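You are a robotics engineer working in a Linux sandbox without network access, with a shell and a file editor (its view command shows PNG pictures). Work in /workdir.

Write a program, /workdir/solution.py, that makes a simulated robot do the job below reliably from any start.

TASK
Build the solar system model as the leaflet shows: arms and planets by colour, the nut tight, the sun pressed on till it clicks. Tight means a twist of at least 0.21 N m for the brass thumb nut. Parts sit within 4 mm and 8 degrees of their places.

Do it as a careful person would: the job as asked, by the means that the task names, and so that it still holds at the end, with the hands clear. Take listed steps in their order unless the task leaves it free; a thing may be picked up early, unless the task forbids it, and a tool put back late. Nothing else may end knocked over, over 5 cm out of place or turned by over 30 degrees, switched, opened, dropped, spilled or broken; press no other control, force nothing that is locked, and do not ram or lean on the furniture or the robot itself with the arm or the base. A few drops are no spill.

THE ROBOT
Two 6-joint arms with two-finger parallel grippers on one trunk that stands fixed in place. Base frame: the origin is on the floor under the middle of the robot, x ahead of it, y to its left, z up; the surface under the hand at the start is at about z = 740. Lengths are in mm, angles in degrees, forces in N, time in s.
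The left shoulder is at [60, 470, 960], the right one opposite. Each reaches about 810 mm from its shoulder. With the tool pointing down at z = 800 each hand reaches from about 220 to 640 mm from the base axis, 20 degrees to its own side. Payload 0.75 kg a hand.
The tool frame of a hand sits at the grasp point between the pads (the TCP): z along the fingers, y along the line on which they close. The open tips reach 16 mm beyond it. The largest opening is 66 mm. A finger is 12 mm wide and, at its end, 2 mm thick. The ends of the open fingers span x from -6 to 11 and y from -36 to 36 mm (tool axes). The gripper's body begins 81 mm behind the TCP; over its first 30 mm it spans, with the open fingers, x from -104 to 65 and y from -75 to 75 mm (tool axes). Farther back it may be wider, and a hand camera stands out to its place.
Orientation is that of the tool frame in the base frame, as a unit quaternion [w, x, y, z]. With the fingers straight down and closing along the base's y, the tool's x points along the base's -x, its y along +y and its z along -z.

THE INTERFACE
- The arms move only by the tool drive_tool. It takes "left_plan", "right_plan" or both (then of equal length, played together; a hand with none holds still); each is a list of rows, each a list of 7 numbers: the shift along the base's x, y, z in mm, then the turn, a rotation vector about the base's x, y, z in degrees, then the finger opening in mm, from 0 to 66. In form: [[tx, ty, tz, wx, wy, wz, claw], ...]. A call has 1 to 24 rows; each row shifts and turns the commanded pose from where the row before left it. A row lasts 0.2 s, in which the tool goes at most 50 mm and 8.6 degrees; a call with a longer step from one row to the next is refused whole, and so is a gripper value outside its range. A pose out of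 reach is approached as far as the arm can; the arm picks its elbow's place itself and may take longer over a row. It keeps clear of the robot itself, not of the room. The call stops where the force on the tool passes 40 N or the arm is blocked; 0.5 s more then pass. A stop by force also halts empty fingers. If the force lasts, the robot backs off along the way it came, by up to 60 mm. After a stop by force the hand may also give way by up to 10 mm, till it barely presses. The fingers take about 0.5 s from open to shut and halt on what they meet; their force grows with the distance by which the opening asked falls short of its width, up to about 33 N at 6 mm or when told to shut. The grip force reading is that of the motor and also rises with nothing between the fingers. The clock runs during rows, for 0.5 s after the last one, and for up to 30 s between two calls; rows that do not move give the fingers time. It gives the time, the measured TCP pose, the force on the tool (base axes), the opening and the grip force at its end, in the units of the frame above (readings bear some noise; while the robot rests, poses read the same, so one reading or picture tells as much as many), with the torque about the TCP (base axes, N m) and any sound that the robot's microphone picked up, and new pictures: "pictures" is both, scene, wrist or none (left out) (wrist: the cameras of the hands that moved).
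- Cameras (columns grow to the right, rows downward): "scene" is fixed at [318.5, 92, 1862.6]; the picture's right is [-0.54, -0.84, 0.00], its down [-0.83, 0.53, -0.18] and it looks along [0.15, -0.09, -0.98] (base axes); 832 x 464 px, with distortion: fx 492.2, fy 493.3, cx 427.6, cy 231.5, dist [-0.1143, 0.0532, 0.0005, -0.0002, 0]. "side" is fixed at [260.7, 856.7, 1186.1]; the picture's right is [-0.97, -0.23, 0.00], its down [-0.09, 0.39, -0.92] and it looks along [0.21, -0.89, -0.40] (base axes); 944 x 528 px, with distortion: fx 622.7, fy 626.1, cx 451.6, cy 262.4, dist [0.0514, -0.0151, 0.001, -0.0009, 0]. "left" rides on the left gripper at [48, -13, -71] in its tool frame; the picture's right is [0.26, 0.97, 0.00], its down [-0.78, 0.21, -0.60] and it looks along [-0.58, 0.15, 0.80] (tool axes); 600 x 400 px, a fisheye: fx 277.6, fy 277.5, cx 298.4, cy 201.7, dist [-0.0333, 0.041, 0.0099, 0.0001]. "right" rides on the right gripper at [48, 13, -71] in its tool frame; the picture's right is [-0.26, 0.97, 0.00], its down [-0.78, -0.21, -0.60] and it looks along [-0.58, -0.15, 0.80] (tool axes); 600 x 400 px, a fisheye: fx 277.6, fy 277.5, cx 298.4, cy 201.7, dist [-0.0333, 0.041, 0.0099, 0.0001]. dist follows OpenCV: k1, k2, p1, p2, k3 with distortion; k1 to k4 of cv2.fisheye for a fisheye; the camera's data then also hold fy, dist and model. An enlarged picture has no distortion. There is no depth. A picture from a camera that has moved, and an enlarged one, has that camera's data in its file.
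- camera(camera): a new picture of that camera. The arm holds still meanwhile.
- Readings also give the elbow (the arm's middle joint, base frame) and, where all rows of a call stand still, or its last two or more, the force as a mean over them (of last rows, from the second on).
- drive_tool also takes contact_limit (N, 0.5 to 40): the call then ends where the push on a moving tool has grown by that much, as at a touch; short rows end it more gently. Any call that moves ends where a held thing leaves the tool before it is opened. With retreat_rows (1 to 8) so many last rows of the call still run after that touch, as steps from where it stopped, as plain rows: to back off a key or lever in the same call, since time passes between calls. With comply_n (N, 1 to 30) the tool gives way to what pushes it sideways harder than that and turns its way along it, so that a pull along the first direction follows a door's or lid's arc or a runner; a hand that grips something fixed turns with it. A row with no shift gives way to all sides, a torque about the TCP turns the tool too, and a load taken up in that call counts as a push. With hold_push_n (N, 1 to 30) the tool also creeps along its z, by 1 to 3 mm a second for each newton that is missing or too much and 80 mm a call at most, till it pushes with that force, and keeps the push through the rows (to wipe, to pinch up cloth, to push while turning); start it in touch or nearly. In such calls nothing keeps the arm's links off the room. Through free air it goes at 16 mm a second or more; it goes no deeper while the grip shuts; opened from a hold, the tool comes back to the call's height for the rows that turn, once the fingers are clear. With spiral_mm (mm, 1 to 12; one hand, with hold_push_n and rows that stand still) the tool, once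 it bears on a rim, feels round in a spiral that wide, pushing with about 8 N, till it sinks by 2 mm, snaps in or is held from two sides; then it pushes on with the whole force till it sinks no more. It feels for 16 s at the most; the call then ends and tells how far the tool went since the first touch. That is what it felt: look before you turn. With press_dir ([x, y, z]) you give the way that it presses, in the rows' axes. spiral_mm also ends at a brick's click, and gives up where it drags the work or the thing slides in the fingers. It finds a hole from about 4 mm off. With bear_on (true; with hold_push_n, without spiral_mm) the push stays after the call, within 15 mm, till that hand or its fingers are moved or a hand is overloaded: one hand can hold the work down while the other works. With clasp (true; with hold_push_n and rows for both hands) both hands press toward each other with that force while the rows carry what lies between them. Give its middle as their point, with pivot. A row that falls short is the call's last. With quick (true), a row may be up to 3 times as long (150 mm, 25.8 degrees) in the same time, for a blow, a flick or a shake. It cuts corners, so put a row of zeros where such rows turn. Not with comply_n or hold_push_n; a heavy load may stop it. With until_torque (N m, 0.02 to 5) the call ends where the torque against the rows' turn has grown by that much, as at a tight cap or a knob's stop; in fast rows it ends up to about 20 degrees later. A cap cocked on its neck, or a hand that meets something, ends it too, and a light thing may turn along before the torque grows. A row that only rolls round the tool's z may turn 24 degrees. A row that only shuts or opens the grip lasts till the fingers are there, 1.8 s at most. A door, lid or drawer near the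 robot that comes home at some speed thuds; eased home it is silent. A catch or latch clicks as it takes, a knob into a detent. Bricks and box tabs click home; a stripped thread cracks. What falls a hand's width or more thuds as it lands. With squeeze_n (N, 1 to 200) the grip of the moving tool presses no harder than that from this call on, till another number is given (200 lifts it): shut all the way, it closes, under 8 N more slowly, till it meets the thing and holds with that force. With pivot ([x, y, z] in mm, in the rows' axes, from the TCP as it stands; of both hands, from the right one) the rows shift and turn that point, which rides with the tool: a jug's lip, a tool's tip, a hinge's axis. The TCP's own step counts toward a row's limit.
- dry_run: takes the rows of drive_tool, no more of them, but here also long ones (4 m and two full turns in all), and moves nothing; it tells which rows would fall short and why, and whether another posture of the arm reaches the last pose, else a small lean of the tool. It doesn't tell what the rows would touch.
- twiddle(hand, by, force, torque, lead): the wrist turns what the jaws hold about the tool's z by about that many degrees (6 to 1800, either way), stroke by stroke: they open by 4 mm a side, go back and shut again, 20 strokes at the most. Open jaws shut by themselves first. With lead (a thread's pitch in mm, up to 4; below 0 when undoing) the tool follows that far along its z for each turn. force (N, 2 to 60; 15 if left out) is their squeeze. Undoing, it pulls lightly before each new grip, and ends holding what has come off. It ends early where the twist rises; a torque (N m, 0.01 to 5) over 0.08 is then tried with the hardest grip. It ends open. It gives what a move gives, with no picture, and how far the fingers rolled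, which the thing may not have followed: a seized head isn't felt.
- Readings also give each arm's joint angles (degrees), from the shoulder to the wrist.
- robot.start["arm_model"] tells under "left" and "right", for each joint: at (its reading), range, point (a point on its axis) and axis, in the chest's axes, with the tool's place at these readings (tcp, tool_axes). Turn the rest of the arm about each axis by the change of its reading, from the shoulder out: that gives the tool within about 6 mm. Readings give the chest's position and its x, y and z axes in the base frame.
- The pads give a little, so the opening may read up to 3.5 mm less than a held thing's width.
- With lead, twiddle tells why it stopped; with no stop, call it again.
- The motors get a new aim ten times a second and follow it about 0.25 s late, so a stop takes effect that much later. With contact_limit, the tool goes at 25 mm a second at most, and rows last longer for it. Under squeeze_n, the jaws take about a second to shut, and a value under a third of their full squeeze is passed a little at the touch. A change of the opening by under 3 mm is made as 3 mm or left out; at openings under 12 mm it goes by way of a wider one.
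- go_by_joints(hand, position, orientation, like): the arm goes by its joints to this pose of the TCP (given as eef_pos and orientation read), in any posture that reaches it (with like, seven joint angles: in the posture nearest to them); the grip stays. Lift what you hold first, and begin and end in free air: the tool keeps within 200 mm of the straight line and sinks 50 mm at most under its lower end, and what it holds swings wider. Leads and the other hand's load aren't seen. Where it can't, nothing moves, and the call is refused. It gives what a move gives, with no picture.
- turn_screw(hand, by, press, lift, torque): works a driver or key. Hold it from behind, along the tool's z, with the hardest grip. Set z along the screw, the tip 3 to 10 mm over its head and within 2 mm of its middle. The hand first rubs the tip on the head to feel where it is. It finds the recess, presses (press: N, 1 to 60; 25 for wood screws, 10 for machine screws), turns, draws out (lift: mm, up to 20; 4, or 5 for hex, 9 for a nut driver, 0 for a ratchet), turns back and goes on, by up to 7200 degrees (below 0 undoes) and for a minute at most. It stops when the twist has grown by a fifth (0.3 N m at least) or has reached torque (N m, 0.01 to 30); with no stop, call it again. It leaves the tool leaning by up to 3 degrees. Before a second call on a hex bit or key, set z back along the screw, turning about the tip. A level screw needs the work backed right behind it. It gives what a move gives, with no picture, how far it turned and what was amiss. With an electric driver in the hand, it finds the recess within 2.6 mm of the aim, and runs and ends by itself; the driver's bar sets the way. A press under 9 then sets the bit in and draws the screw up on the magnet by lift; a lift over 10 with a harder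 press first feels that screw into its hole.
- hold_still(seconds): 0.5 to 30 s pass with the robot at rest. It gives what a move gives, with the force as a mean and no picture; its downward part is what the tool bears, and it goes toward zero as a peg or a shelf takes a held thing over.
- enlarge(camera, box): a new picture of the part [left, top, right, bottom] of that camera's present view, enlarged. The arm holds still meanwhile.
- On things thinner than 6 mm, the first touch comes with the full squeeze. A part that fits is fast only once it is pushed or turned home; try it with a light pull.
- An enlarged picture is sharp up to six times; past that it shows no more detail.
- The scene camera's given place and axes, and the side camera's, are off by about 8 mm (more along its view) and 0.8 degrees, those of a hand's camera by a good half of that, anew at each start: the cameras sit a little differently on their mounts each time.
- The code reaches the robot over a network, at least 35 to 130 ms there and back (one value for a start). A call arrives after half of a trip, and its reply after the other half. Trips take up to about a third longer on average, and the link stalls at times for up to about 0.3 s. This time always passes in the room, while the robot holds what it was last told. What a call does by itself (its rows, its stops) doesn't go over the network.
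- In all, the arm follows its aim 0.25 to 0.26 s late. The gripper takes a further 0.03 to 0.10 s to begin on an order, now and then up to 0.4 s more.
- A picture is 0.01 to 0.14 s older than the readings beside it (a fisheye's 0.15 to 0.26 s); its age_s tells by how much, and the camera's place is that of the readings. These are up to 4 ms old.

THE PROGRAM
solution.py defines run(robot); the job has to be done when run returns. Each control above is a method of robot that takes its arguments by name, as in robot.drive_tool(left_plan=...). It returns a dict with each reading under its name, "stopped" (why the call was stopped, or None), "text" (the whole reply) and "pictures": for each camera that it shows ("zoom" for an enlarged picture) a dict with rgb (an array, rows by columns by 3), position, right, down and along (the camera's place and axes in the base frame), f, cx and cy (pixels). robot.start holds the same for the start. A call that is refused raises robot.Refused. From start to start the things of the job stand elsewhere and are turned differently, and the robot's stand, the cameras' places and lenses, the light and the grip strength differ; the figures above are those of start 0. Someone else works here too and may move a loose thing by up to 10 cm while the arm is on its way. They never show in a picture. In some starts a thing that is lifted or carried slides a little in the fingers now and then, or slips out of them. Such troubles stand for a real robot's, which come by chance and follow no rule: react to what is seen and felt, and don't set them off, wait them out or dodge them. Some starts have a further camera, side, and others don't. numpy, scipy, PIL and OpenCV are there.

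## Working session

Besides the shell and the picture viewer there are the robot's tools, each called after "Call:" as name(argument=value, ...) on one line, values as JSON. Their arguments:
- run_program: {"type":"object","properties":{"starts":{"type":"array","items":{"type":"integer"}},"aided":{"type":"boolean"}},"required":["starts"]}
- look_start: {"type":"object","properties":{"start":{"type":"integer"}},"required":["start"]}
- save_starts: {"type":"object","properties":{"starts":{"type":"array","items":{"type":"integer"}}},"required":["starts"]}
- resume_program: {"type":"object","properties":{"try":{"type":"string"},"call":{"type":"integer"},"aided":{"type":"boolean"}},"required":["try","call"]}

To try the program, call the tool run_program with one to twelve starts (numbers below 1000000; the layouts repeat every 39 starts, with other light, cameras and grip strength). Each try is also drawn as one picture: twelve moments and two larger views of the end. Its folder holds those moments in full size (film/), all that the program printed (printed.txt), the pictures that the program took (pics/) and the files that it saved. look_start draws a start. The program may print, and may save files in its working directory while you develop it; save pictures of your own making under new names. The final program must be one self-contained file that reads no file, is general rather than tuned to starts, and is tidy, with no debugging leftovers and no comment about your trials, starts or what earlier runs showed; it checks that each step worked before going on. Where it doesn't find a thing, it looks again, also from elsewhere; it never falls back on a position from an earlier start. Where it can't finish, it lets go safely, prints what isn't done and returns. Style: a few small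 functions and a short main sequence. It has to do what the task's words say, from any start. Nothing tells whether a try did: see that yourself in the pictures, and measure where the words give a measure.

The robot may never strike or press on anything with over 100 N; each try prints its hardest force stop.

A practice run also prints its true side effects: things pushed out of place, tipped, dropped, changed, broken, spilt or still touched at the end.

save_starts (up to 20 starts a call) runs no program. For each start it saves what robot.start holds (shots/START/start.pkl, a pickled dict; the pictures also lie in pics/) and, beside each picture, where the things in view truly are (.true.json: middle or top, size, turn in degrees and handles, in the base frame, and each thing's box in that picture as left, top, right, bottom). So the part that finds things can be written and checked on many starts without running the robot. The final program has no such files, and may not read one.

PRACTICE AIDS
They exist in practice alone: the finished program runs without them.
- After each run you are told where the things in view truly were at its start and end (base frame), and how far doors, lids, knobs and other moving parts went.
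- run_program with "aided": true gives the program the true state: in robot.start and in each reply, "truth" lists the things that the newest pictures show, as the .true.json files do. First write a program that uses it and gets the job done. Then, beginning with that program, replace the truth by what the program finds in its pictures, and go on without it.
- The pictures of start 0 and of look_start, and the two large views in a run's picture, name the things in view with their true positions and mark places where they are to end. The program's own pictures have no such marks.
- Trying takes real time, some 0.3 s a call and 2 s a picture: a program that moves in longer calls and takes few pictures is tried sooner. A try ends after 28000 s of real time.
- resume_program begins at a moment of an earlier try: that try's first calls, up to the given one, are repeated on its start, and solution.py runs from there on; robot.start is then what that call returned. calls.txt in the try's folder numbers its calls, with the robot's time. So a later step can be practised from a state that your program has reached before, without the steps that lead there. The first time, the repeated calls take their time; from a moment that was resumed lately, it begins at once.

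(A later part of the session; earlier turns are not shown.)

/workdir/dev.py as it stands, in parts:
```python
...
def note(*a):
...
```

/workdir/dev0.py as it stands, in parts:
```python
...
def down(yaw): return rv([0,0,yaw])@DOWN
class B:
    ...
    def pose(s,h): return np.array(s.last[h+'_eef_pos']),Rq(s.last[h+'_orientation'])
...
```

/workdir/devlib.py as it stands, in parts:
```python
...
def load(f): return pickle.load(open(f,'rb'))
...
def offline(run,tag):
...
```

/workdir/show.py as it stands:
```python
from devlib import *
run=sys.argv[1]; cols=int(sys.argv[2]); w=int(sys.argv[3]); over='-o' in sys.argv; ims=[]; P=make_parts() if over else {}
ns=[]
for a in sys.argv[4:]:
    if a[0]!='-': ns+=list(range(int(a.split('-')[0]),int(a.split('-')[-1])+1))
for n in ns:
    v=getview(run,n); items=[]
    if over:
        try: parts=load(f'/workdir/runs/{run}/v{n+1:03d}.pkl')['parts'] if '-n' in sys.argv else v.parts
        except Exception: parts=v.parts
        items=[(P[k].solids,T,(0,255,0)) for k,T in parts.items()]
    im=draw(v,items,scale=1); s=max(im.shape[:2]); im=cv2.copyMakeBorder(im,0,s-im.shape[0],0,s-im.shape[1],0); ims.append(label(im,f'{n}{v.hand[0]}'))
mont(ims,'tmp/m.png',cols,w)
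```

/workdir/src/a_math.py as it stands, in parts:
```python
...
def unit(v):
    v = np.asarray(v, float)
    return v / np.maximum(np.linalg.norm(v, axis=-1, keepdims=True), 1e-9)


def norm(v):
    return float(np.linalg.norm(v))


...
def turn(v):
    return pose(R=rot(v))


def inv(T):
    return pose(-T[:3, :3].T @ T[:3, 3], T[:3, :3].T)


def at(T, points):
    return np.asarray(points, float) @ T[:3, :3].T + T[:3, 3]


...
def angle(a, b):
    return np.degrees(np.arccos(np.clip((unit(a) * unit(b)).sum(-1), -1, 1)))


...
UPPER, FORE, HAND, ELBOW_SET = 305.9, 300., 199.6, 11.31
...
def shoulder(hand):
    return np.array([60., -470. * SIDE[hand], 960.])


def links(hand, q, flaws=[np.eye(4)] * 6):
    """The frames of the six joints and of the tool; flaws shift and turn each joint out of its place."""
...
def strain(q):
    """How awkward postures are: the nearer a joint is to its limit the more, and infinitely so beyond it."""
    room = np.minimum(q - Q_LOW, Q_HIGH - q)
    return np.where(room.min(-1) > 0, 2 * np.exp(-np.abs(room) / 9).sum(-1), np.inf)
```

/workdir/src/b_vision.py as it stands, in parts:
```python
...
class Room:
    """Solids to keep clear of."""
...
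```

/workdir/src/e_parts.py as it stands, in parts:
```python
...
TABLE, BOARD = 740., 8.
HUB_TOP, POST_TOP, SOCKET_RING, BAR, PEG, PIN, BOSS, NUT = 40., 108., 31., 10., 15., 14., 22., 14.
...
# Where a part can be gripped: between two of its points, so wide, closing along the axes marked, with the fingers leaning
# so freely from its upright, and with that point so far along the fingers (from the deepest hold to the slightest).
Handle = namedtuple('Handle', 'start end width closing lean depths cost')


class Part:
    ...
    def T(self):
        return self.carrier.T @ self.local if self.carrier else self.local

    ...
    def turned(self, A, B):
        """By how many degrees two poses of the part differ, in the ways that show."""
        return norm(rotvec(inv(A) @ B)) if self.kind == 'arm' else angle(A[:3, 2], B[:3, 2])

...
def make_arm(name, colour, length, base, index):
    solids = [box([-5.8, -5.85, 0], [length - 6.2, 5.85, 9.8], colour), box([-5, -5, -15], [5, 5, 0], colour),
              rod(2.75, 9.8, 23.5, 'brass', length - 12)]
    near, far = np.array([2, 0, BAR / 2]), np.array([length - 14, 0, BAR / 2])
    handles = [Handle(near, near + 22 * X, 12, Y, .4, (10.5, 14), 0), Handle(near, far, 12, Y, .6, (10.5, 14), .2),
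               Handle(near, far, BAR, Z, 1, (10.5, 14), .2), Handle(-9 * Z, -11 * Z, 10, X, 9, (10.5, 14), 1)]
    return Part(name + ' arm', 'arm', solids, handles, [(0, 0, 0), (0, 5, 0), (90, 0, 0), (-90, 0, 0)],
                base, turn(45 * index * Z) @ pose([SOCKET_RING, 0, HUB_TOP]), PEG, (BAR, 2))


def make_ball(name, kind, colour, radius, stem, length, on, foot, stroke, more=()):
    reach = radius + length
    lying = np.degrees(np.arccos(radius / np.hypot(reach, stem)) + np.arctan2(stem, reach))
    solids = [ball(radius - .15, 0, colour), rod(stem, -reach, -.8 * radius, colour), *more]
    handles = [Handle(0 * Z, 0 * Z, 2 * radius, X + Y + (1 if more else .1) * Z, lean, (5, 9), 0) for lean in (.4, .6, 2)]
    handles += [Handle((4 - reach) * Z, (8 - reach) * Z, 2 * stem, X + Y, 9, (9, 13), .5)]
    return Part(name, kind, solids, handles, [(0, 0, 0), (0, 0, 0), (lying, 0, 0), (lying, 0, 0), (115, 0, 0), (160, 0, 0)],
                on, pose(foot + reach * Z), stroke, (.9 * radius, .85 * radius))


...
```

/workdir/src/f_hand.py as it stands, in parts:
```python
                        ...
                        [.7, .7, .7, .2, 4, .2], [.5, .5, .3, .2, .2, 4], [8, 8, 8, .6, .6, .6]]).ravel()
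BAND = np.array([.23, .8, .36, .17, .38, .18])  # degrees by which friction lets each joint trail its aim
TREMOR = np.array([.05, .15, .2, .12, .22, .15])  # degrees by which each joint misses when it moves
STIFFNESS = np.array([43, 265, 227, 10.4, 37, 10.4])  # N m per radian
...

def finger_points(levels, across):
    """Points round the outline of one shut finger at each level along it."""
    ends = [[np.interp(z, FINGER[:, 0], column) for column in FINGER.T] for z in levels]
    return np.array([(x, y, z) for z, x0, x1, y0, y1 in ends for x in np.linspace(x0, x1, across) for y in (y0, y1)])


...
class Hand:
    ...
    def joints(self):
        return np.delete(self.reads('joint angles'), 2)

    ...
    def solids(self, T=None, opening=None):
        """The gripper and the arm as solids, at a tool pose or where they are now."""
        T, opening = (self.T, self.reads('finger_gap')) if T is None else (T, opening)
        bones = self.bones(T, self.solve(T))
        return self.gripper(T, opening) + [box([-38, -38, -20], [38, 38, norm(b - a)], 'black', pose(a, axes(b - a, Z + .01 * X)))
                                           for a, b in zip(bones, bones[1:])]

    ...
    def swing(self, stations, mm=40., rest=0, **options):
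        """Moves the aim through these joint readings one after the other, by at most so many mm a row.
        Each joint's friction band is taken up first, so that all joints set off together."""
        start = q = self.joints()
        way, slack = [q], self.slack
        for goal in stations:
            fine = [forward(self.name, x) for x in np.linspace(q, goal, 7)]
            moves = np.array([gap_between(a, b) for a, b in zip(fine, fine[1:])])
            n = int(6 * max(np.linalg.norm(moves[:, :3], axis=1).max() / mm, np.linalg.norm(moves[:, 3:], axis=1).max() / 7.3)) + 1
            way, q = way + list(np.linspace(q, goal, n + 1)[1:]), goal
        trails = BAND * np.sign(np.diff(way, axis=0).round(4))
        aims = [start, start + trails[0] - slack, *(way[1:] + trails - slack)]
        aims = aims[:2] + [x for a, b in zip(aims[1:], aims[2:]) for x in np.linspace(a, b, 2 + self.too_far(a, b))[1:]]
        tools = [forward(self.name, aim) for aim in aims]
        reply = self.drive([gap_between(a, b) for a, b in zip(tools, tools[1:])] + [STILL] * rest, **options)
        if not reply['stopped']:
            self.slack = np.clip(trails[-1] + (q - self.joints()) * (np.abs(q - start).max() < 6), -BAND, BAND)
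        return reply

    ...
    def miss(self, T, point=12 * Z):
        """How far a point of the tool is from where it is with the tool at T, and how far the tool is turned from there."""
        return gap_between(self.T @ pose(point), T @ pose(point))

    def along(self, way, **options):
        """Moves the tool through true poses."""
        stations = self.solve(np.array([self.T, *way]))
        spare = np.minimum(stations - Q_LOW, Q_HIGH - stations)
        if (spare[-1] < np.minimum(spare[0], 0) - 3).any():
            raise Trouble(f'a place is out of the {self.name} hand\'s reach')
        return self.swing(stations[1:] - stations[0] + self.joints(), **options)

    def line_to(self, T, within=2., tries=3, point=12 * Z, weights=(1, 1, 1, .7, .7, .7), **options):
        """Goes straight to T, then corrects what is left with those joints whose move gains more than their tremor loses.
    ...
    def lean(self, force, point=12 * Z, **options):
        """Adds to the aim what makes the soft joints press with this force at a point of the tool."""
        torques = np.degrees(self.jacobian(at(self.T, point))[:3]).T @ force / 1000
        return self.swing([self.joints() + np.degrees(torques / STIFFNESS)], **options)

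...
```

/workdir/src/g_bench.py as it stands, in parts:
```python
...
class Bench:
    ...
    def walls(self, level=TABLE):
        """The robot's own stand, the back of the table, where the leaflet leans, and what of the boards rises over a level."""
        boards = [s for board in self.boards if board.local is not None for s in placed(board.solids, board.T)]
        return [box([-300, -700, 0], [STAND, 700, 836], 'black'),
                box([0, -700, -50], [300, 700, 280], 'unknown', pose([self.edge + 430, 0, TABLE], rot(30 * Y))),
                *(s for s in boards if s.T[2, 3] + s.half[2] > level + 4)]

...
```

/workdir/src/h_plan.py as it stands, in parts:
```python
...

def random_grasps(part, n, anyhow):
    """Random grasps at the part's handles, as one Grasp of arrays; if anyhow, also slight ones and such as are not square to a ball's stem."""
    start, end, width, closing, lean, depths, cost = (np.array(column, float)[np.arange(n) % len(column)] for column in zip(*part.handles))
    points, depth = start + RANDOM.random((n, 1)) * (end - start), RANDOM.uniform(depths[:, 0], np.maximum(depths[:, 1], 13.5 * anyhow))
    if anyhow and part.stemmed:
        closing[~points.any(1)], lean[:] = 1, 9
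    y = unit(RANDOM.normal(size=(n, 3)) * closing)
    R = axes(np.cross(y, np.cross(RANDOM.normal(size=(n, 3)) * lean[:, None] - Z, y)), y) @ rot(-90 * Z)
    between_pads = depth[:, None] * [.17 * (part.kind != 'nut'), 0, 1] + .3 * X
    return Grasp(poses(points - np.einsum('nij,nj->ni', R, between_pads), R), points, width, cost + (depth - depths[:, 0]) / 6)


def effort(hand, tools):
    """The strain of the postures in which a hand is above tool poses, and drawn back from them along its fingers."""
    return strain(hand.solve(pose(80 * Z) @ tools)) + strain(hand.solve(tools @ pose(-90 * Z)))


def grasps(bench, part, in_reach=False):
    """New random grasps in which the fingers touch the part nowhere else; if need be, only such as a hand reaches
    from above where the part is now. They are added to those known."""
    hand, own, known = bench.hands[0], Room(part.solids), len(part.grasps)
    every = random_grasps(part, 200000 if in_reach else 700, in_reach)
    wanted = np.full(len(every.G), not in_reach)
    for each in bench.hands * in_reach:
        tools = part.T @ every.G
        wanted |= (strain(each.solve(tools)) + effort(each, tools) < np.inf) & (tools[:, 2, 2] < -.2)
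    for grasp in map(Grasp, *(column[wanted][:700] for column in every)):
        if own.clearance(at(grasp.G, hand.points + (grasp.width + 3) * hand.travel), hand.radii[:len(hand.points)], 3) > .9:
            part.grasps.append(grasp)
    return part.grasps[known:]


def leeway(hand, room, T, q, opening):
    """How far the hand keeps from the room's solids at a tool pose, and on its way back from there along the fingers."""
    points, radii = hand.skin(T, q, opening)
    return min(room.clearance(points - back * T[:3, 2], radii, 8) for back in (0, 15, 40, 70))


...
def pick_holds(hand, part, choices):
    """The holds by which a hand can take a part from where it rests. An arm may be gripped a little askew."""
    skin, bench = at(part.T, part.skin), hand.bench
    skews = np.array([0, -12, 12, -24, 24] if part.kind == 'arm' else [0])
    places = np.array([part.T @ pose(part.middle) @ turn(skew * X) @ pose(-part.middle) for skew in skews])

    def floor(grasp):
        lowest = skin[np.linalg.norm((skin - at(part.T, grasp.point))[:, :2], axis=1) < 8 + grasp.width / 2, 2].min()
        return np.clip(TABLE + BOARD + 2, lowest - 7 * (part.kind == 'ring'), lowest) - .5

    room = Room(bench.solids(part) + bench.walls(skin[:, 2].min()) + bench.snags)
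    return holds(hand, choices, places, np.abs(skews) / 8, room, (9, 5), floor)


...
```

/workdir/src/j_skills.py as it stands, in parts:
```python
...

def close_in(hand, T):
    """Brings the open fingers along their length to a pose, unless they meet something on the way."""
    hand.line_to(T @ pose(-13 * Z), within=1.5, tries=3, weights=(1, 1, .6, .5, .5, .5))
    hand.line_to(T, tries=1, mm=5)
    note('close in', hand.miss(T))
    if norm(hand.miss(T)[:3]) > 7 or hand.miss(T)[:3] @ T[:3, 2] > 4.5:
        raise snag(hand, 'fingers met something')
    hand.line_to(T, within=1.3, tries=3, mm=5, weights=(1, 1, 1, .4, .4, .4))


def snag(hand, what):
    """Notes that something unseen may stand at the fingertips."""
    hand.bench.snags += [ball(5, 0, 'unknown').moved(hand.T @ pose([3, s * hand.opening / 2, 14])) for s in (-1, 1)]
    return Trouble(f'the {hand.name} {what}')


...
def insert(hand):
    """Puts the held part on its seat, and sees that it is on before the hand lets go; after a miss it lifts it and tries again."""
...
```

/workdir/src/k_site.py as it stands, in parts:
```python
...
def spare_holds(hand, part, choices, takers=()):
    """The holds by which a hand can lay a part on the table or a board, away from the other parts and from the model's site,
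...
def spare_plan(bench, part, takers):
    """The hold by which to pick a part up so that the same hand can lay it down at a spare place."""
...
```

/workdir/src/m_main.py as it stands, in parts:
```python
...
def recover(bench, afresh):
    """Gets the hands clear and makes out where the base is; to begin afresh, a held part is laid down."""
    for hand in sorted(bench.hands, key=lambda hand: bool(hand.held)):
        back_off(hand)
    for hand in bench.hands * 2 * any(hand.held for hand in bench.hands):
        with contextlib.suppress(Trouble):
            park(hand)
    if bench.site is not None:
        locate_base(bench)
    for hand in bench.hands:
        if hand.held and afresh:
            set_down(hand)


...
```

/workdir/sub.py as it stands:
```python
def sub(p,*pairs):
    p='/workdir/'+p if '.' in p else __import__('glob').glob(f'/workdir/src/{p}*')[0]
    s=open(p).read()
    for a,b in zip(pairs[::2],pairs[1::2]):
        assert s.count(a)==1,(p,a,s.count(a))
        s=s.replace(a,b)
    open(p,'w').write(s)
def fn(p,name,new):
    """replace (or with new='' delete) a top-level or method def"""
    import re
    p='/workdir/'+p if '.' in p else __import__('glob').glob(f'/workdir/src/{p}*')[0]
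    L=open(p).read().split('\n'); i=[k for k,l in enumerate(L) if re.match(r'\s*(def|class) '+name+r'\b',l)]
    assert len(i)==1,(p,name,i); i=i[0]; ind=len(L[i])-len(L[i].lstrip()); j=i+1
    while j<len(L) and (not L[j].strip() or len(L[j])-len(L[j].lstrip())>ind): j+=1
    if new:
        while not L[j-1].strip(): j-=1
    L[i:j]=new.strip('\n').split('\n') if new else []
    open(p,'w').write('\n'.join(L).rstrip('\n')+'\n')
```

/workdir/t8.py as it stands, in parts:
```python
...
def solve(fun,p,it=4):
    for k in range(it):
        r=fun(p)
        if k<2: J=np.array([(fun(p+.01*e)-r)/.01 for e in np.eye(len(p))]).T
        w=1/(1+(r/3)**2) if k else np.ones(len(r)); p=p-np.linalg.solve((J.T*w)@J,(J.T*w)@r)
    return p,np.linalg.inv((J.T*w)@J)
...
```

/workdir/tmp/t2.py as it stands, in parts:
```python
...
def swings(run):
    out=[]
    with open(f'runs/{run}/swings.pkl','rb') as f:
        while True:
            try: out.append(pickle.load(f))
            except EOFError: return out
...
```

```bash
cd /workdir && for s in runs/04[56]_start*; do echo -n "$s "; grep -B1 -m1 "press 8" $s/log.txt | cut -c1-110 | tr '\n' ' '; echo; done; grep -B1 "met something" runs/04[3-6]*/log.txt | grep "close in\|gap" | cut -c1-140
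```

```text
runs/045_start163 
runs/045_start21 [6149 c1339 t2688] close in [-0.4 -0.5  2.7 -0.1 -0.1 -0.2] [6160 c1343 t2694] press 8 [ 0.6  1.8 -1. ] [ 4.2  6.1 13. ] 24.00 
runs/045_start22 
runs/045_start23 [5906 c1337 t2677] close in [ 3.   0.8  3.2  0.1  0.  -0.2] [5917 c1341 t2683] press 8 [3.6 1.  0.6] [ 5.8  6.5 11.8] 24.10 
runs/045_start24 [5367 c1190 t2418] close in [ 2.6 -2.9 -0.   0.   0.1  0.1] [5376 c1194 t2424] press 8 [3.1 2.5 0.9] [ 5.9  7.5 11.8] 23.80 
runs/045_start25 [5013 c1016 t2091] close in [ 4.   1.7  1.9  0.5 -0.5 -0.2] [5024 c1020 t2096] press 8 [-0.1  1.7 -0.6] [ 4.7  5.7 11.7] 24.00 
runs/045_start26 
runs/045_start27 [5390 c1175 t2398] close in [-1.9  0.2  0.5 -0.2  0.3  0.2] [5400 c1177 t2401] press 8 [-0.3  3.  -0.7] [ 2.7  3.4 11.3] 24.00 
runs/045_start28 [5155 c1065 t2168] close in [-1.1 -0.9 -1.7 -0.5  0.4 -0.4] [5165 c1069 t2174] press 8 [1.4 2.  1. ] [ 7.   8.1 10.8] 24.40 
runs/045_start53 
runs/045_start57 [5012 c1051 t2135] REPLY drive_tool None heard: snap [5012 c1051 t2135] press 8 [-0.1  0.9 -2.3] [ 3.8  3.8 11.4] 24.70 
runs/046_start202 
runs/046_start29 
runs/046_start30 [3696 c1048 t2163] close in [ 1.   0.4 -0.5 -0.4  0.1 -0.3] [3704 c1049 t2166] press 8 [1.5 0.6 0.3] [ 1.8  0.9 10.4] 23.90 
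runs/046_start31 [3912 c1122 t2259] close in [ 0.4 -0.3 -3.4 -0.3  0.5 -0.1] [3922 c1126 t2264] press 8 [1.2 1.3 0.7] [ 6.4  7.4 10.6] 24.10 
runs/046_start32 [4396 c1194 t2452] close in [ 1.8  0.1  2.8  0.  -0.2 -0. ] [4404 c1198 t2458] press 8 [ 0.9 -0.1 -0.5] [ 4.8  5.6 11.2] 24.60 
runs/046_start33 
runs/046_start62 [4705 c1304 t2655] close in [ 1.4 -0.9  4.1 -0.  -0.2 -0.3] [4715 c1308 t2660] press 8 [4.3 2.3 2.3] [ 5.4  5.5 11.2] 23.90 
runs/046_start64 [3784 c1077 t2226] close in [ 2.9  0.3  0.3 -0.  -0.1 -0.1] [3794 c1081 t2231] press 8 [ 0.9  1.2 -1.7] [ 5.9  8.6 12.1] 24.10 
runs/046_start65 [4814 c1373 t2838] close in [-1.4  2.3  1.8  0.1  0.2  0.1] [4821 c1376 t2842] press 8 [ 1.4  0.9 -0.6] [ 4.7  8.6 11.9] 24.60 
runs/046_start66 [4156 c1218 t2507] close in [-2.2 -0.8  2.8 -0.4  0.3  0. ] [4168 c1221 t2512] press 8 [3.  2.7 0.2] [ 4.4  6.4 10.7] 24.30 
runs/046_start92 
runs/044_start119/log.txt-[5366 c1386 t2781] close in [-0.9 -1.2 -4.5 -0.5  0.5  0.4]
runs/044_start124/log.txt-[2493 c753 t1528] close in [ 0.1  1.5  7.6  0.5 -0.2  0.2]
runs/044_start124/log.txt-[4841 c1165 t2372] close in [ -0.5  -1.7 -10.   -0.8   1.3  -0. ]
runs/044_start124/log.txt-[6854 c1746 t3454] close in [-0.9  3.1 -7.1 -0.4  0.   0.2]
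runs/044_start89/log.txt-[1724 c522 t1128] gap 21.60 12 [ 0.5  1.4  2.6  0.1 -0.1 -0.2]
runs/045_start23/log.txt-[6220 c1419 t2842] close in [-4.5 -0.3 -5.7 -0.3  1.1 -0.1]
runs/045_start26/log.txt-[6403 c1370 t2960] close in [-6.  -4.7 -5.7  0.6  0.2 -0.7]
runs/045_start57/log.txt-[1769 c390 t848] close in [ 0.8 -1.3 -7.3 -0.6  0.5 -0.1]
runs/046_start62/log.txt-[6603 c1802 t3709] close in [ 3.1  0.7 -4.4 -0.3 -0.2  0.1]
runs/046_start92/log.txt-[3880 c1036 t2318] close in [-3.1 -2.3 -9.  -1.5  0.5  0.2]
runs/046_start92/log.txt-[3905 c1048 t2342] close in [ 0.7 -0.1 -6.1 -0.9  0.3 -0.2]
```

```bash
cd /workdir && cat > tmp/a3.py <<'EOF'
import sys; sys.path.insert(0,'/workdir')
from devlib import *
# shortfall of each joint on small moves with reversal, per run and hand
for r in sorted(glob.glob('runs/04[56]_start*')):
    try: f=open(r+'/swings.pkl','rb')
    except Exception: continue
    rows={'left':[],'right':[]}; prev={}
    while True:
        try: n,q0,s0,st,q1,mm,rest,c,t=pickle.load(f)
        except EOFError: break
        d=st[-1]-q0
        if n in prev and prev[n][1]==c-1 and np.abs(d).max()<4 and np.abs(prev[n][0]).max()<4:
            j=1
            if abs(d[j])>.5 and abs(prev[n][2][j])>.15 and d[j]*prev[n][2][j]<0 and prev[n][0][j]*d[j]<0:
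                aim=abs(d[j])+BAND[j]-s0[j]*np.sign(d[j]); moved=(q1-q0)[j]*np.sign(d[j])
                L=links(n,q0); reach=norm((L[3][:2,3]-shoulder(n)[:2]))
                rows[n].append((aim-moved,reach,np.sign(d[j])))
        prev[n]=(d,c,q1-q0)
    out=r
    for n in rows:
        a=np.array(rows[n]).reshape(-1,3)
        for lo,hi in((0,380),(380,480),(480,700)):
            k=(a[:,1]>lo)&(a[:,1]<=hi); out+=' %s'%('%2d:%.2f'%(k.sum(),np.median(a[k,0])) if k.any() else '   -   ')
        out+=' |'
    print(out)
EOF
./py tmp/a3.py
```

```text
runs/045_start163    -       -       -    |    -       -       -    |
runs/045_start21    -       -     2:2.18 |  2:1.11  1:1.59  3:2.06 |
runs/045_start22    -     1:1.81  1:1.93 |    -     4:1.67  1:2.38 |
runs/045_start23  1:1.73  3:1.83  4:1.53 |    -     4:1.82  5:2.07 |
runs/045_start24  1:1.54    -     3:1.75 |  1:1.15  4:1.70 10:2.22 |
runs/045_start25  1:1.14    -       -    |    -     3:1.87  4:1.89 |
runs/045_start26  1:1.28    -     4:2.13 |  3:1.38  2:1.58  4:1.76 |
runs/045_start27    -     1:1.46  4:1.84 |  2:1.30  4:1.86    -    |
runs/045_start28    -       -     1:1.58 |    -     2:1.87  5:2.00 |
runs/045_start53    -       -       -    |    -       -       -    |
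runs/045_start57  1:1.37  1:1.83  1:2.30 |  1:1.02  5:1.79  5:2.14 |
runs/046_start202    -     1:1.66  2:1.92 |    -     6:1.67  6:2.05 |
runs/046_start29    -     2:1.30    -    |    -     3:1.75  2:2.04 |
runs/046_start30  1:1.25    -       -    |    -     1:1.96  2:2.15 |
runs/046_start31  1:0.84  2:1.54  4:1.54 |    -     6:1.74  6:2.07 |
runs/046_start32    -       -       -    |    -     6:1.96  5:2.18 |
runs/046_start33    -       -       -    |    -       -       -    |
runs/046_start62    -     1:1.88  1:2.02 |  3:1.39  4:1.67  9:1.86 |
runs/046_start64    -       -     1:1.42 |  1:1.36  6:2.01  3:1.98 |
runs/046_start65    -       -     1:1.34 |    -     9:1.64  7:2.11 |
runs/046_start66    -     2:1.54  1:2.17 |  1:0.95  3:1.81  6:1.96 |
runs/046_start92    -       -     4:1.93 |    -     2:1.63  2:2.21 |
```

```bash
cd /workdir && cat > tmp/a3.py <<'EOF'
import sys; sys.path.insert(0,'/workdir')
from devlib import *
rows={j:[] for j in range(6)}
for r in sorted(glob.glob('runs/04[3456]_start*')):
    try: f=open(r+'/swings.pkl','rb')
    except Exception: continue
    prev={}
    while True:
        try: n,q0,s0,st,q1,mm,rest,c,t=pickle.load(f)
        except EOFError: break
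        d=st[-1]-q0
        if n in prev and prev[n][1]==c-1 and np.abs(d).max()<6 and np.abs(prev[n][0]).max()<6 and len(st)==1:
          for j in range(6):
            if abs(d[j])>.5*BAND[j] and abs(prev[n][2][j])>.15 and d[j]*prev[n][2][j]<0 and prev[n][0][j]*d[j]<0:
                aim=abs(d[j])+BAND[j]-s0[j]*np.sign(d[j]); moved=(q1-q0)[j]*np.sign(d[j])
                L=links(n,q0); u=unit((L[3][:3,3]-shoulder(n))*[1,1,0])
                if moved>.05: rows[j].append((aim-moved,L[1][:3,2]@u,L[2][:3,2]@u,L[6][:3,2]@u,np.sign(d[j]),abs(d[j]),(L[3][:3,3]-shoulder(n))@u/1000))
        prev[n]=(d,c,q1-q0)
for j in range(6):
    a=np.array(rows[j]); y=a[:,0]/2; A=np.c_[np.ones(len(a)),a[:,1:5]]
    w=np.linalg.lstsq(A,y,rcond=None)[0]; print(j,len(a),'mean',y.mean().round(2),'sd',y.std().round(3),'fit',w,(y-A@w).std().round(3),'BAND',BAND[j])
    A=np.c_[np.ones(len(a)),a[:,6]]; w=np.linalg.lstsq(A,y,rcond=None)[0]; print('     reach',w,(y-A@w).std().round(3), np.percentile(a[:,6],[5,50,95]))
EOF
./py tmp/a3.py
```

```text
0 1950 mean 0.12 sd 0.067 fit [ 0.2   0.   -0.1  -0.01  0.  ] 0.066 BAND 0.23
     reach [ 0.19 -0.14] 0.066 [0.35 0.49 0.56]
1 339 mean 0.84 sd 0.178 fit [0.2  0.64 0.27 0.08 0.03] 0.126 BAND 0.8
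     reach [0.15 1.55] 0.131 [0.3  0.46 0.55]
2 221 mean 0.26 sd 0.244 fit [ 0.22 -0.36  0.31  0.27 -0.01] 0.239 BAND 0.36
     reach [ 0.31 -0.1 ] 0.244 [0.39 0.54 0.59]
3 1721 mean 0.14 sd 0.153 fit [ 0.18 -0.06  0.01  0.04  0.  ] 0.153 BAND 0.17
     reach [ 0.18 -0.07] 0.153 [0.36 0.5  0.57]
4 2046 mean 0.19 sd 0.152 fit [ 0.2  -0.03  0.01  0.02  0.  ] 0.152 BAND 0.38
     reach [ 0.2  -0.03] 0.152 [0.36 0.5  0.57]
5 2441 mean 0.12 sd 0.161 fit [ 0.07 -0.    0.05  0.04 -0.  ] 0.16 BAND 0.18
     reach [0.07 0.09] 0.161 [0.36 0.5  0.57]
```

```bash
cd /workdir && cat > tmp/a3.py <<'EOF'
import sys; sys.path.insert(0,'/workdir')
from devlib import *
rows={j:[] for j in range(6)}
for r in sorted(glob.glob('runs/04[3456]_start*')):
    try: f=open(r+'/swings.pkl','rb')
    except Exception: continue
    prev={}
    while True:
        try: n,q0,s0,st,q1,mm,rest,c,t=pickle.load(f)
        except EOFError: break
        d=st[-1]-q0
        if n in prev and prev[n][1]==c-1 and np.abs(d).max()<6 and len(st)==1 and mm>=5:
          L=links(n,q0); u=unit((L[3][:3,3]-shoulder(n))*[1,1,0]); reach=(L[3][:3,3]-shoulder(n))@u
          for j in range(6):
            if abs(d[j])>.1:
                sg=np.sign(d[j]); rows[j].append(((q1-q0-d)[j]*sg,s0[j]*sg/BAND[j],reach,np.abs(prev[n][0]).max()<6,np.sign(prev[n][0][j].round(3))*sg,sg,abs(d[j])))
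        prev[n]=(d,c,q1-q0)
pickle.dump(rows,open('tmp/rows.pkl','wb'))
for j in (1,2):
    a=np.array(rows[j]); print('joint',j,len(a))
    for small in (0,1):
      for pd in (-1,0,1):
        for lo,hi in((-1.1,-.7),(-.7,-.2),(-.2,.2),(.2,.7),(.7,1.1)):
            out=''
            for r0,r1 in((0,380),(380,480),(480,700)):
                k=(a[:,3]==small)&(a[:,4]==pd)&(a[:,1]>lo)&(a[:,1]<=hi)&(a[:,2]>r0)&(a[:,2]<=r1)
                out+='  %4d:%5.2f±%.2f'%(k.sum(),np.median(a[k,0]),a[k,0].std()) if k.sum()>8 else '        -        '
            if ':' in out: print(small,pd,'slack %.1f..%.1f'%(lo,hi),out)
EOF
./py tmp/a3.py
```

```text
joint 1 6007
0 -1 slack -1.1..-0.7     59: 0.36±0.17    91: 0.01±0.22   254:-0.32±0.31
0 -1 slack -0.2..0.2         -            46:-0.32±0.29   119:-0.61±0.31
0 -1 slack 0.7..1.1         -            24:-0.02±0.17    18: 0.10±0.27
0 1 slack -1.1..-0.7         -                -            29:-0.16±0.35
0 1 slack -0.2..0.2         -            49: 0.41±0.33    85: 0.46±0.29
0 1 slack 0.7..1.1     11: 0.06±0.20    96: 0.05±0.17   293:-0.03±0.25
1 -1 slack -1.1..-0.7     45: 0.20±0.18   211:-0.17±0.21   359:-0.31±0.24
1 -1 slack -0.7..-0.2     85:-0.05±0.20   121:-0.34±0.18   186:-0.39±0.16
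1 -1 slack -0.2..0.2      9:-0.18±0.23    33:-0.64±0.16    41:-0.55±0.17
1 0 slack -0.7..-0.2         -                -            19: 0.10±0.30
1 0 slack -0.2..0.2     57: 0.07±0.19   226:-0.02±0.20   530:-0.09±0.21
1 0 slack 0.2..0.7         -                -            15:-0.26±0.13
1 1 slack 0.2..0.7     11: 0.27±0.19        -            18: 0.12±0.42
1 1 slack 0.7..1.1    150: 0.03±0.16   785:-0.02±0.18  1880:-0.09±0.23
joint 2 2588
0 -1 slack -1.1..-0.7         -                -            98: 0.17±0.68
0 -1 slack -0.2..0.2         -            22:-0.20±0.28   184:-0.23±0.56
0 1 slack -0.2..0.2         -            55: 0.23±0.28   132: 0.29±0.55
0 1 slack 0.7..1.1         -            19:-0.05±0.26    81: 0.19±0.58
1 -1 slack -1.1..-0.7         -            27:-0.03±0.20    81:-0.12±0.50
1 -1 slack -0.7..-0.2         -            19:-0.16±0.22    36:-0.09±0.54
1 -1 slack -0.2..0.2         -             9:-0.28±0.20    24:-0.31±0.38
1 -1 slack 0.2..0.7         -             9:-0.20±0.30    34:-0.29±0.31
1 -1 slack 0.7..1.1         -                -            84:-0.41±0.54
1 0 slack -1.1..-0.7         -                -            57: 0.35±0.45
1 0 slack -0.7..-0.2     14: 0.16±0.24    57: 0.19±0.33   122: 0.22±0.53
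1 0 slack -0.2..0.2     48: 0.02±0.22   103:-0.01±0.30   162: 0.01±0.47
1 0 slack 0.2..0.7         -            34:-0.35±0.30    83:-0.32±0.47
1 0 slack 0.7..1.1         -            10:-0.64±0.35    84:-0.31±0.53
1 1 slack -1.1..-0.7         -                -            26: 0.57±0.48
1 1 slack -0.7..-0.2         -                -            26: 0.82±0.41
1 1 slack -0.2..0.2         -            11: 0.33±0.30    19: 0.38±0.55
1 1 slack 0.2..0.7     12: 0.24±0.17    50: 0.26±0.25    33: 0.30±0.33
1 1 slack 0.7..1.1     64: 0.10±0.20   228: 0.08±0.26   367: 0.15±0.43
```

```bash
cd /workdir && cat > tmp/a3.py <<'EOF'
import sys; sys.path.insert(0,'/workdir')
from devlib import *
from scipy.optimize import least_squares
rows={j:[] for j in range(6)}
for r in sorted(glob.glob('runs/04[3456]_start*')):
    try: f=open(r+'/swings.pkl','rb')
    except Exception: continue
    prev={}
    while True:
        try: n,q0,s0,st,q1,mm,rest,c,t=pickle.load(f)
        except EOFError: break
        d=st[-1]-q0; last=st[-1]-(st[-2] if len(st)>1 else q0)
        if n in prev and prev[n][1]==c-1 and np.abs(d).max()<6 and len(st)==1 and mm>=5:
          reach=UPPER*np.sin(np.radians(q0[1]+ELBOW_SET))+FORE*np.sin(np.radians(q0[1]+q0[2]))
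          for j in range(6):
            if abs(d[j])>.1:
                sg=np.sign(d[j]); rows[j].append(((q1-q0-d)[j]*sg,s0[j]*sg,reach,np.abs(prev[n][0]).max()<6,np.sign(prev[n][3][j].round(4))*sg,prev[n][2][j]*sg,abs(d[j]),sg))
        prev[n]=(d,c,st[-1]-q1,last)
pickle.dump(rows,open('tmp/rows.pkl','wb'))
for j in range(6):
    e,s0,reach,small,pd,pe,d,sg=np.array(rows[j]).T
    def res(p,use=1):
        band=p[0]+use*p[1]*(reach-450)/100
        st=np.clip(band*pd*np.where(small,1,p[4])+np.where(small,p[2],p[3])*pe,-band,band)
        return e-np.maximum((BAND[j]-s0)-(band-st),-d)
    out=[]
    for use in (1,0):
        f=least_squares(res,[BAND[j],0,.5,0,1],loss='soft_l1',f_scale=.2,args=(use,)); out+=[f.x,np.sqrt(np.mean(np.minimum(res(f.x,use)**2,1))).round(3)]
    print(j,len(e),'rms now',np.sqrt(np.mean(np.minimum(e**2,1))).round(3),*out)
EOF
./py tmp/a3.py
```

```text
0 5151 rms now 0.181 [ 0.15 -0.01  0.21  0.01  1.19] 0.149 [ 0.16 33.17  0.33  0.06  0.53] 0.147
1 6007 rms now 0.298 [ 0.85  0.15  0.23 -0.2   1.34] 0.237 [ 0.9   5.47  0.41 -0.23  1.68] 0.255
2 2588 rms now 0.447 [ 0.33  0.    0.09 -0.04  1.57] 0.418 [ 0.34 -1.06  0.09 -0.04  1.25] 0.418
3 6469 rms now 0.273 [ 0.2  -0.01  0.46 -0.04  1.22] 0.26 [ 0.2   1.03  0.45 -0.03  1.21] 0.26
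4 6117 rms now 0.369 [ 0.23  0.    0.27 -0.01  2.22] 0.314 [ 0.23 -9.72  0.27 -0.01  2.82] 0.314
5 7850 rms now 0.306 [ 0.19  0.    0.47 -0.04  1.2 ] 0.298 [ 0.19  1.03  0.47 -0.04  1.53] 0.298
```

```bash
cd /workdir && cat > tmp/e1.py <<'EOF'
from sub import *
sub('f_','''BAND = np.array([.23, .8, .36, .17, .38, .18])  # degrees by which friction lets each joint trail its aim
''','',
'''def finger_points(''','''def friction(q):
    """Degrees by which friction lets each joint trail its aim; the shoulder's grows with the reach of the arm that it bears."""
    reach = [UPPER, FORE] @ np.sin(np.radians(q[1] + np.array([ELBOW_SET, q[2]])))
    return np.array([.17, .2 + max(reach, 200) / 670, .34, .19, .27, .19])


def finger_points(''',
'''        way, slack = [q], self.slack
''','''        way, slack, band = [q], self.slack, friction(stations[-1])
''','trails = BAND * np.sign','trails = band * np.sign',
'''(q - self.joints()) * (np.abs(q - start).max() < 6), -BAND, BAND)''','''(q - self.joints()) * (np.abs(q - start).max() < 6) / 4, -band, band)''')
fn('j_','close_in','''def close_in(hand, T):
    """Brings the open fingers along their length to a pose. If they fall short, a small step tells whether they have met something."""
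    hand.line_to(T @ pose(-13 * Z), within=1.5, tries=3, weights=(1, 1, .6, .5, .5, .5))
    hand.line_to(T, tries=1, mm=5)
    note('close in', hand.miss(T))
    short = hand.miss(T)[:3]
    if norm(short) > 7 or short @ T[:3, 2] > 4.5:
        hand.along([pose(4.5 * unit(short)) @ hand.T], mm=2)
        note('probe', hand.miss(T))
        if hand.miss(T)[:3] @ unit(short) > min(norm(short) - 2, 8):
            raise snag(hand, 'fingers met something')
    hand.line_to(T, within=1.3, tries=3, mm=5, weights=(1, 1, 1, .4, .4, .4))
''')
sub('m_','''to begin afresh, a held part is laid down."""
''','''to begin afresh, a held part is laid down and snags are forgotten."""
    bench.snags *= not afresh
''')
EOF
PYTHONPATH=. python3 tmp/e1.py; grep -n BAND src/*.py dev.py; ./py show.py 046_start29 2 600 133-134 135 136 -o -n
```

```text
(no output)
```

View /workdir/tmp/m.png

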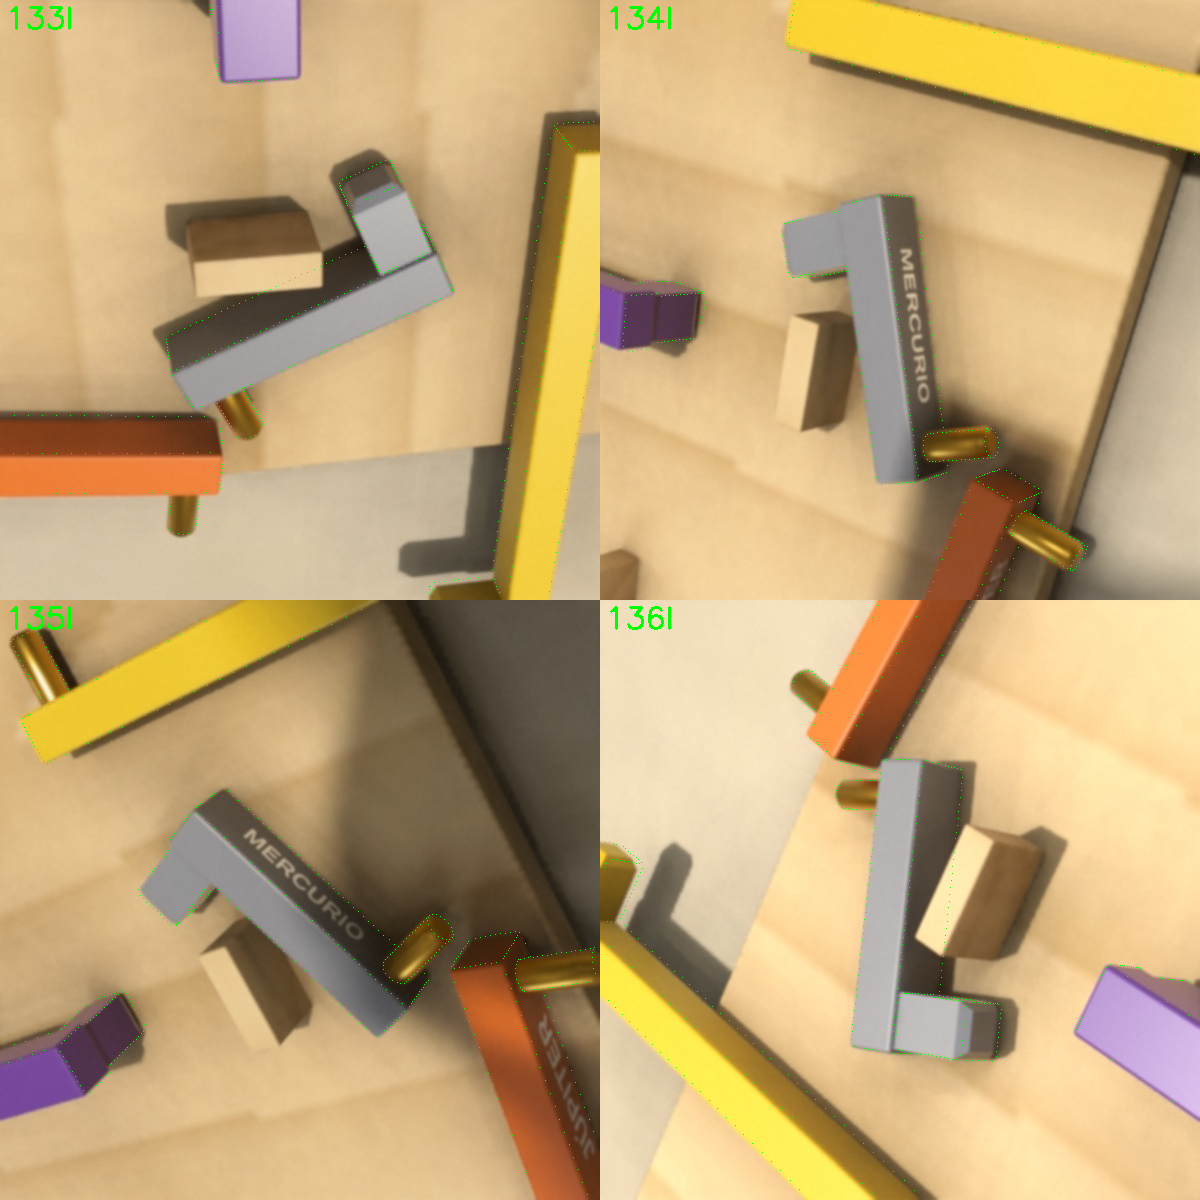

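```bash
cd /workdir && ./py show.py 046_start33 2 500 187-190 -o -n
```

```text
(no output)
```

View /workdir/tmp/m.png

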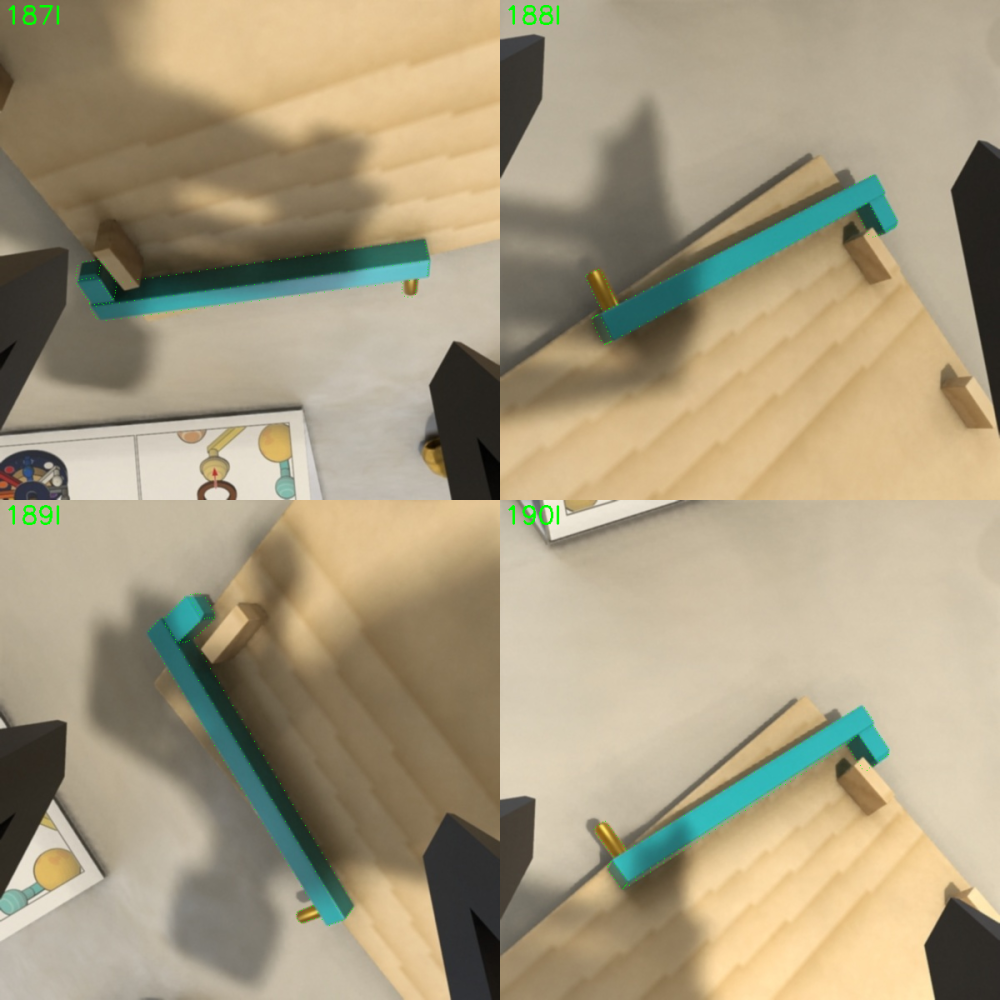

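```bash
cd /workdir && cat > tmp/e1.py <<'EOF'
from sub import *
sub('e_','''# so freely from its upright, and with that point so far along the fingers (from the deepest hold to the slightest).
Handle = namedtuple('Handle', 'start end width closing lean depths cost')
''','''# so freely from its upright, and with that point so far along the fingers (from the deepest hold to the slightest).
Handle = namedtuple('Handle', 'start end width closing lean depths cost')
MAKESHIFT = 2.  # handles that cost so much only serve to get a part out of a tight or far corner
''',
'''Handle(-9 * Z, -11 * Z, 10, X, 9, (10.5, 14), 1)]
''','''Handle(-9 * Z, -11 * Z, 10, X, 9, (10.5, 14), 1)]
    overall = [((BAR - PEG) / 2 * Z, BAR + PEG, Z), (far + [2, 0, PIN / 2], BAR + PIN, Z), ((near + far) / 2, length, X)]
    handles += [Handle(point, point, width, closing, 9, (10.5, 14), MAKESHIFT) for point, width, closing in overall if width < 60]
''',
'''2 * stem, X + Y, 9, (9, 13), .5)]
''','''2 * stem, X + Y, 9, (9, 13), .5)]
    handles += [Handle(0 * Z, 0 * Z, 2 * radius, X + Y + Z, 9, depths, MAKESHIFT) for depths in ((5, 9), (9, 13.5), (12, 13.5))]
''')
sub('h_','''def random_grasps(part, n, anyhow):
    """Random grasps at the part's handles, as one Grasp of arrays; if anyhow, also slight ones and such as are not square to a ball's stem."""
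''','''def random_grasps(part, handles, n):
    """Random grasps at some of a part's handles, as one Grasp of arrays."""
''','zip(*part.handles))','zip(*handles))','RANDOM.uniform(depths[:, 0], np.maximum(depths[:, 1], 13.5 * anyhow))','RANDOM.uniform(*depths.T)',
'''    if anyhow and part.stemmed:
        closing[~points.any(1)], lean[:] = 1, 9
''','','random_grasps(part, 200000 if in_reach else 700, in_reach)',
'random_grasps(part, [handle for handle in part.handles if in_reach or handle.cost < MAKESHIFT], 200000 if in_reach else 700)',
'''if need be, only such as a hand reaches
    from above where the part is now. They are added to those known."""''','''if need be, only such as a hand reaches
    from above where the part is now, makeshift ones included. They are added to those known."""''',
'[0, -12, 12, -24, 24]','[0, -12, 12, -24, 24, -33, 33]','np.abs(skews) / 8, room, (9, 5), floor','np.abs(skews) / 8 + (skews / 28) ** 8, room, (9, 5, 3), floor')
EOF
PYTHONPATH=. python3 tmp/e1.py; cat > tmp/a1.py <<'EOF'
import sys; sys.path.insert(0,'/workdir')
from devlib import *
import devlib
for r,tag,nm in (('046_start29','venus_arm','mercury arm'),('046_start33','neptune_arm','uranus arm'),('045_start26','nut','sun')):
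    b=offline(r,tag); p=b.parts[nm]
    for k in range(2):
        t=time.time()
        try: h=spare_plan(b,p,b.hands); print(nm,round(time.time()-t,1),round(h.cost,1),h.hand.name,h.hand.solve(h.T@h.grasp.G).round(),inv(h.grasp.G)[:3,3].round(1),h.opening,'skew',p.turned(h.T,p.T))
        except Trouble as e: print(e,len(p.grasps),time.time()-t)
EOF
./py tmp/a1.py 2>&1 | cut -c1-220
```

```text
SPARE mercury arm 1947 21.067410412180486 (left c4.1 p[ 0.  0. -2.] w25.0 z[0.4 0.9 0. ] lean22 o43.0)
mercury arm 45.7 4.1 left [ 25.  22. 128. -49.  24.  96.] [ 2.4  2.5 12.4] 43.0 skew 0.0
SPARE mercury arm 1914 21.06873592186785 (left c4.2 p[ 0.  0. -2.] w25.0 z[0.4 0.9 0. ] lean22 o43.0)
mercury arm 44.0 4.2 left [ 25.  22. 128. -50.  24.  98.] [ 2.4  2.5 12.3] 43.0 skew 0.0
no hand can take the uranus arm out of the way 4017 60.38000416755676
no hand can take the uranus arm out of the way 4010 62.543636322021484
SPARE sun 673 29.7571600501159 (right c7.1 p[0. 0. 0.] w56.4 z[ 0.9 -0.3 -0.2] lean60 o66.0)
sun 14.9 7.1 right [ 39.  69.  48. -80.  12. 119.] [ 2.5  0.  13.1] 66.0 skew 8.537736462515939e-07
SPARE sun 673 28.91649717446789 (right c6.5 p[0. 0. 0.] w56.4 z[ 0.8 -0.3 -0.5] lean56 o66.0)
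sun 15.1 6.5 right [ 33.  69.  45.  42.  13. -20.] [ 2.5 -0.  12.8] 66.0 skew 8.537736462515939e-07
```

```bash
cd /workdir && cat > tmp/a2.py <<'EOF'
import sys; sys.path.insert(0,'/workdir')
from devlib import *
b=offline('046_start33','neptune_arm'); p=b.parts['uranus arm']; h=b.hands[0]; print(p.T,b.edge,h.flaws[:3])
p.grasps=[]; ch=grasps(b,p,True); print(len(ch))
import collections; print(collections.Counter((g.width,tuple((g.point/20).round())) for g in ch))
ph=pick_holds(h,p,ch); sh=spare_holds(h,p,ch,b.hands); print(sum(x.cost<np.inf for x in ph),sum(x.cost<np.inf for x in sh))
skin=at(p.T,p.skin); W=b.walls(skin[:,2].min())
rooms=[Room(b.solids(p)),Room(W[1:2]),Room(W[2:])]
for g in ch[:12]:
    T=p.T@g.G; q=h.solve(T); pts,rad=h.skin(T,q,g.width+10); k=(pts[:,2]-2*np.minimum(rad,10)).argmin()
    print(g.width,g.point,int(angle(T[:3,2],-Z)),q.round(),round((pts[:,2]-2*np.minimum(rad,10)).min()-TABLE,1),[round(float(leeway(h,r,T,q,g.width+10)),1) for r in rooms])
ev=random_grasps(p,p.handles[2:3],50000)
for skew in (0,12,24,33,40,45):
  for s in (-1,1):
    tools=p.T@pose(p.middle)@turn(s*skew*X)@pose(-p.middle)@ev.G
    ok=(strain(h.solve(tools))+effort(h,tools)<np.inf)&(tools[:,2,2]<-.2)
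    if ok.any():
        rows=[]
        for T in tools[ok][:150]:
            q=h.solve(T); pts,rad=h.skin(T,q,20); rows.append((angle(T[:3,2],-Z),(pts[:,2]-2*np.minimum(rad,10)).min()-TABLE,*[leeway(h,r,T,q,20) for r in rooms]))
        rows=np.array(rows); print(s*skew,ok.sum(),rows.min(0),rows.max(0))
EOF
./py tmp/a2.py 2>&1 | cut -c1-220
```

```text
[[  0.11  -0.01   0.99 665.  ]
 [  0.99   0.01  -0.11  94.97]
 [ -0.01   1.     0.01 756.85]
 [  0.     0.     0.     1.  ]] 323.0 [-9.73 -7.92 -1.88]
700
Counter({(np.float64(10.0), (np.float64(0.0), np.float64(0.0), np.float64(-0.0))): 351, (np.float64(10.0), (np.float64(0.0), np.float64(0.0), np.float64(-1.0))): 349})
0 133
10.0 [ 0.    0.   -9.24] 73 [  41.   68.   62. -121.   39.  -45.] -65.3 [8.0, 8.0, -7.8]
10.0 [ 0.    0.   -9.02] 43 [ 38.  66.  45. -39.  35.  54.] 11.0 [8.0, 8.0, -4.9]
10.0 [ 0.    0.   -9.69] 52 [ 39.  64.  55. -65.  28. -99.] -12.1 [8.0, 8.0, -7.4]
10.0 [ 0.    0.   -9.69] 56 [ 39.  64.  57. -77.  28.  92.] 3.0 [8.0, 8.0, -5.2]
10.0 [ 0.    0.   -9.94] 40 [  37.   67.   43.  -34.   38. -131.] 9.9 [8.0, 8.0, -4.9]
10.0 [  0.     0.   -10.15] 72 [  41.   67.   62. -118.   37.  132.] -25.3 [8.0, 8.0, -6.5]
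10.0 [ 0.    0.   -9.99] 70 [  41.   67.   62. -116.   36.  -50.] -58.3 [8.0, 8.0, -8.0]
10.0 [  0.     0.   -10.05] 58 [ 40.  64.  60. -88.  28. -77.] -28.6 [8.0, 8.0, -6.0]
10.0 [ 0.    0.   -9.72] 62 [ 40.  65.  60. -96.  29. 110.] -8.5 [8.0, 8.0, -5.9]
10.0 [ 0.    0.   -9.71] 72 [  41.   68.   63. -120.   38.  -46.] -63.0 [8.0, 8.0, -6.9]
10.0 [  0.     0.   -10.93] 40 [ 37.  68.  40. -32.  40.  47.] 9.1 [8.0, 8.0, -4.8]
10.0 [ 0.    0.   -9.26] 56 [ 39.  64.  58. -78.  28. -87.] -22.1 [8.0, 8.0, -7.7]
-24 2038 [24.72  4.41  8.    8.    5.58] [44.11  8.95  8.    8.    8.  ]
-33 6387 [33.72 -4.52  0.12  8.   -6.  ] [54.12  7.55  8.    8.    8.  ]
-40 8054 [ 40.72 -14.76  -7.34   8.    -7.68] [60.39  6.95  8.    8.    8.  ]
-45 5417 [ 45.72 -21.49  -9.87   8.    -8.84] [62.58  6.42  8.    8.    8.  ]
```

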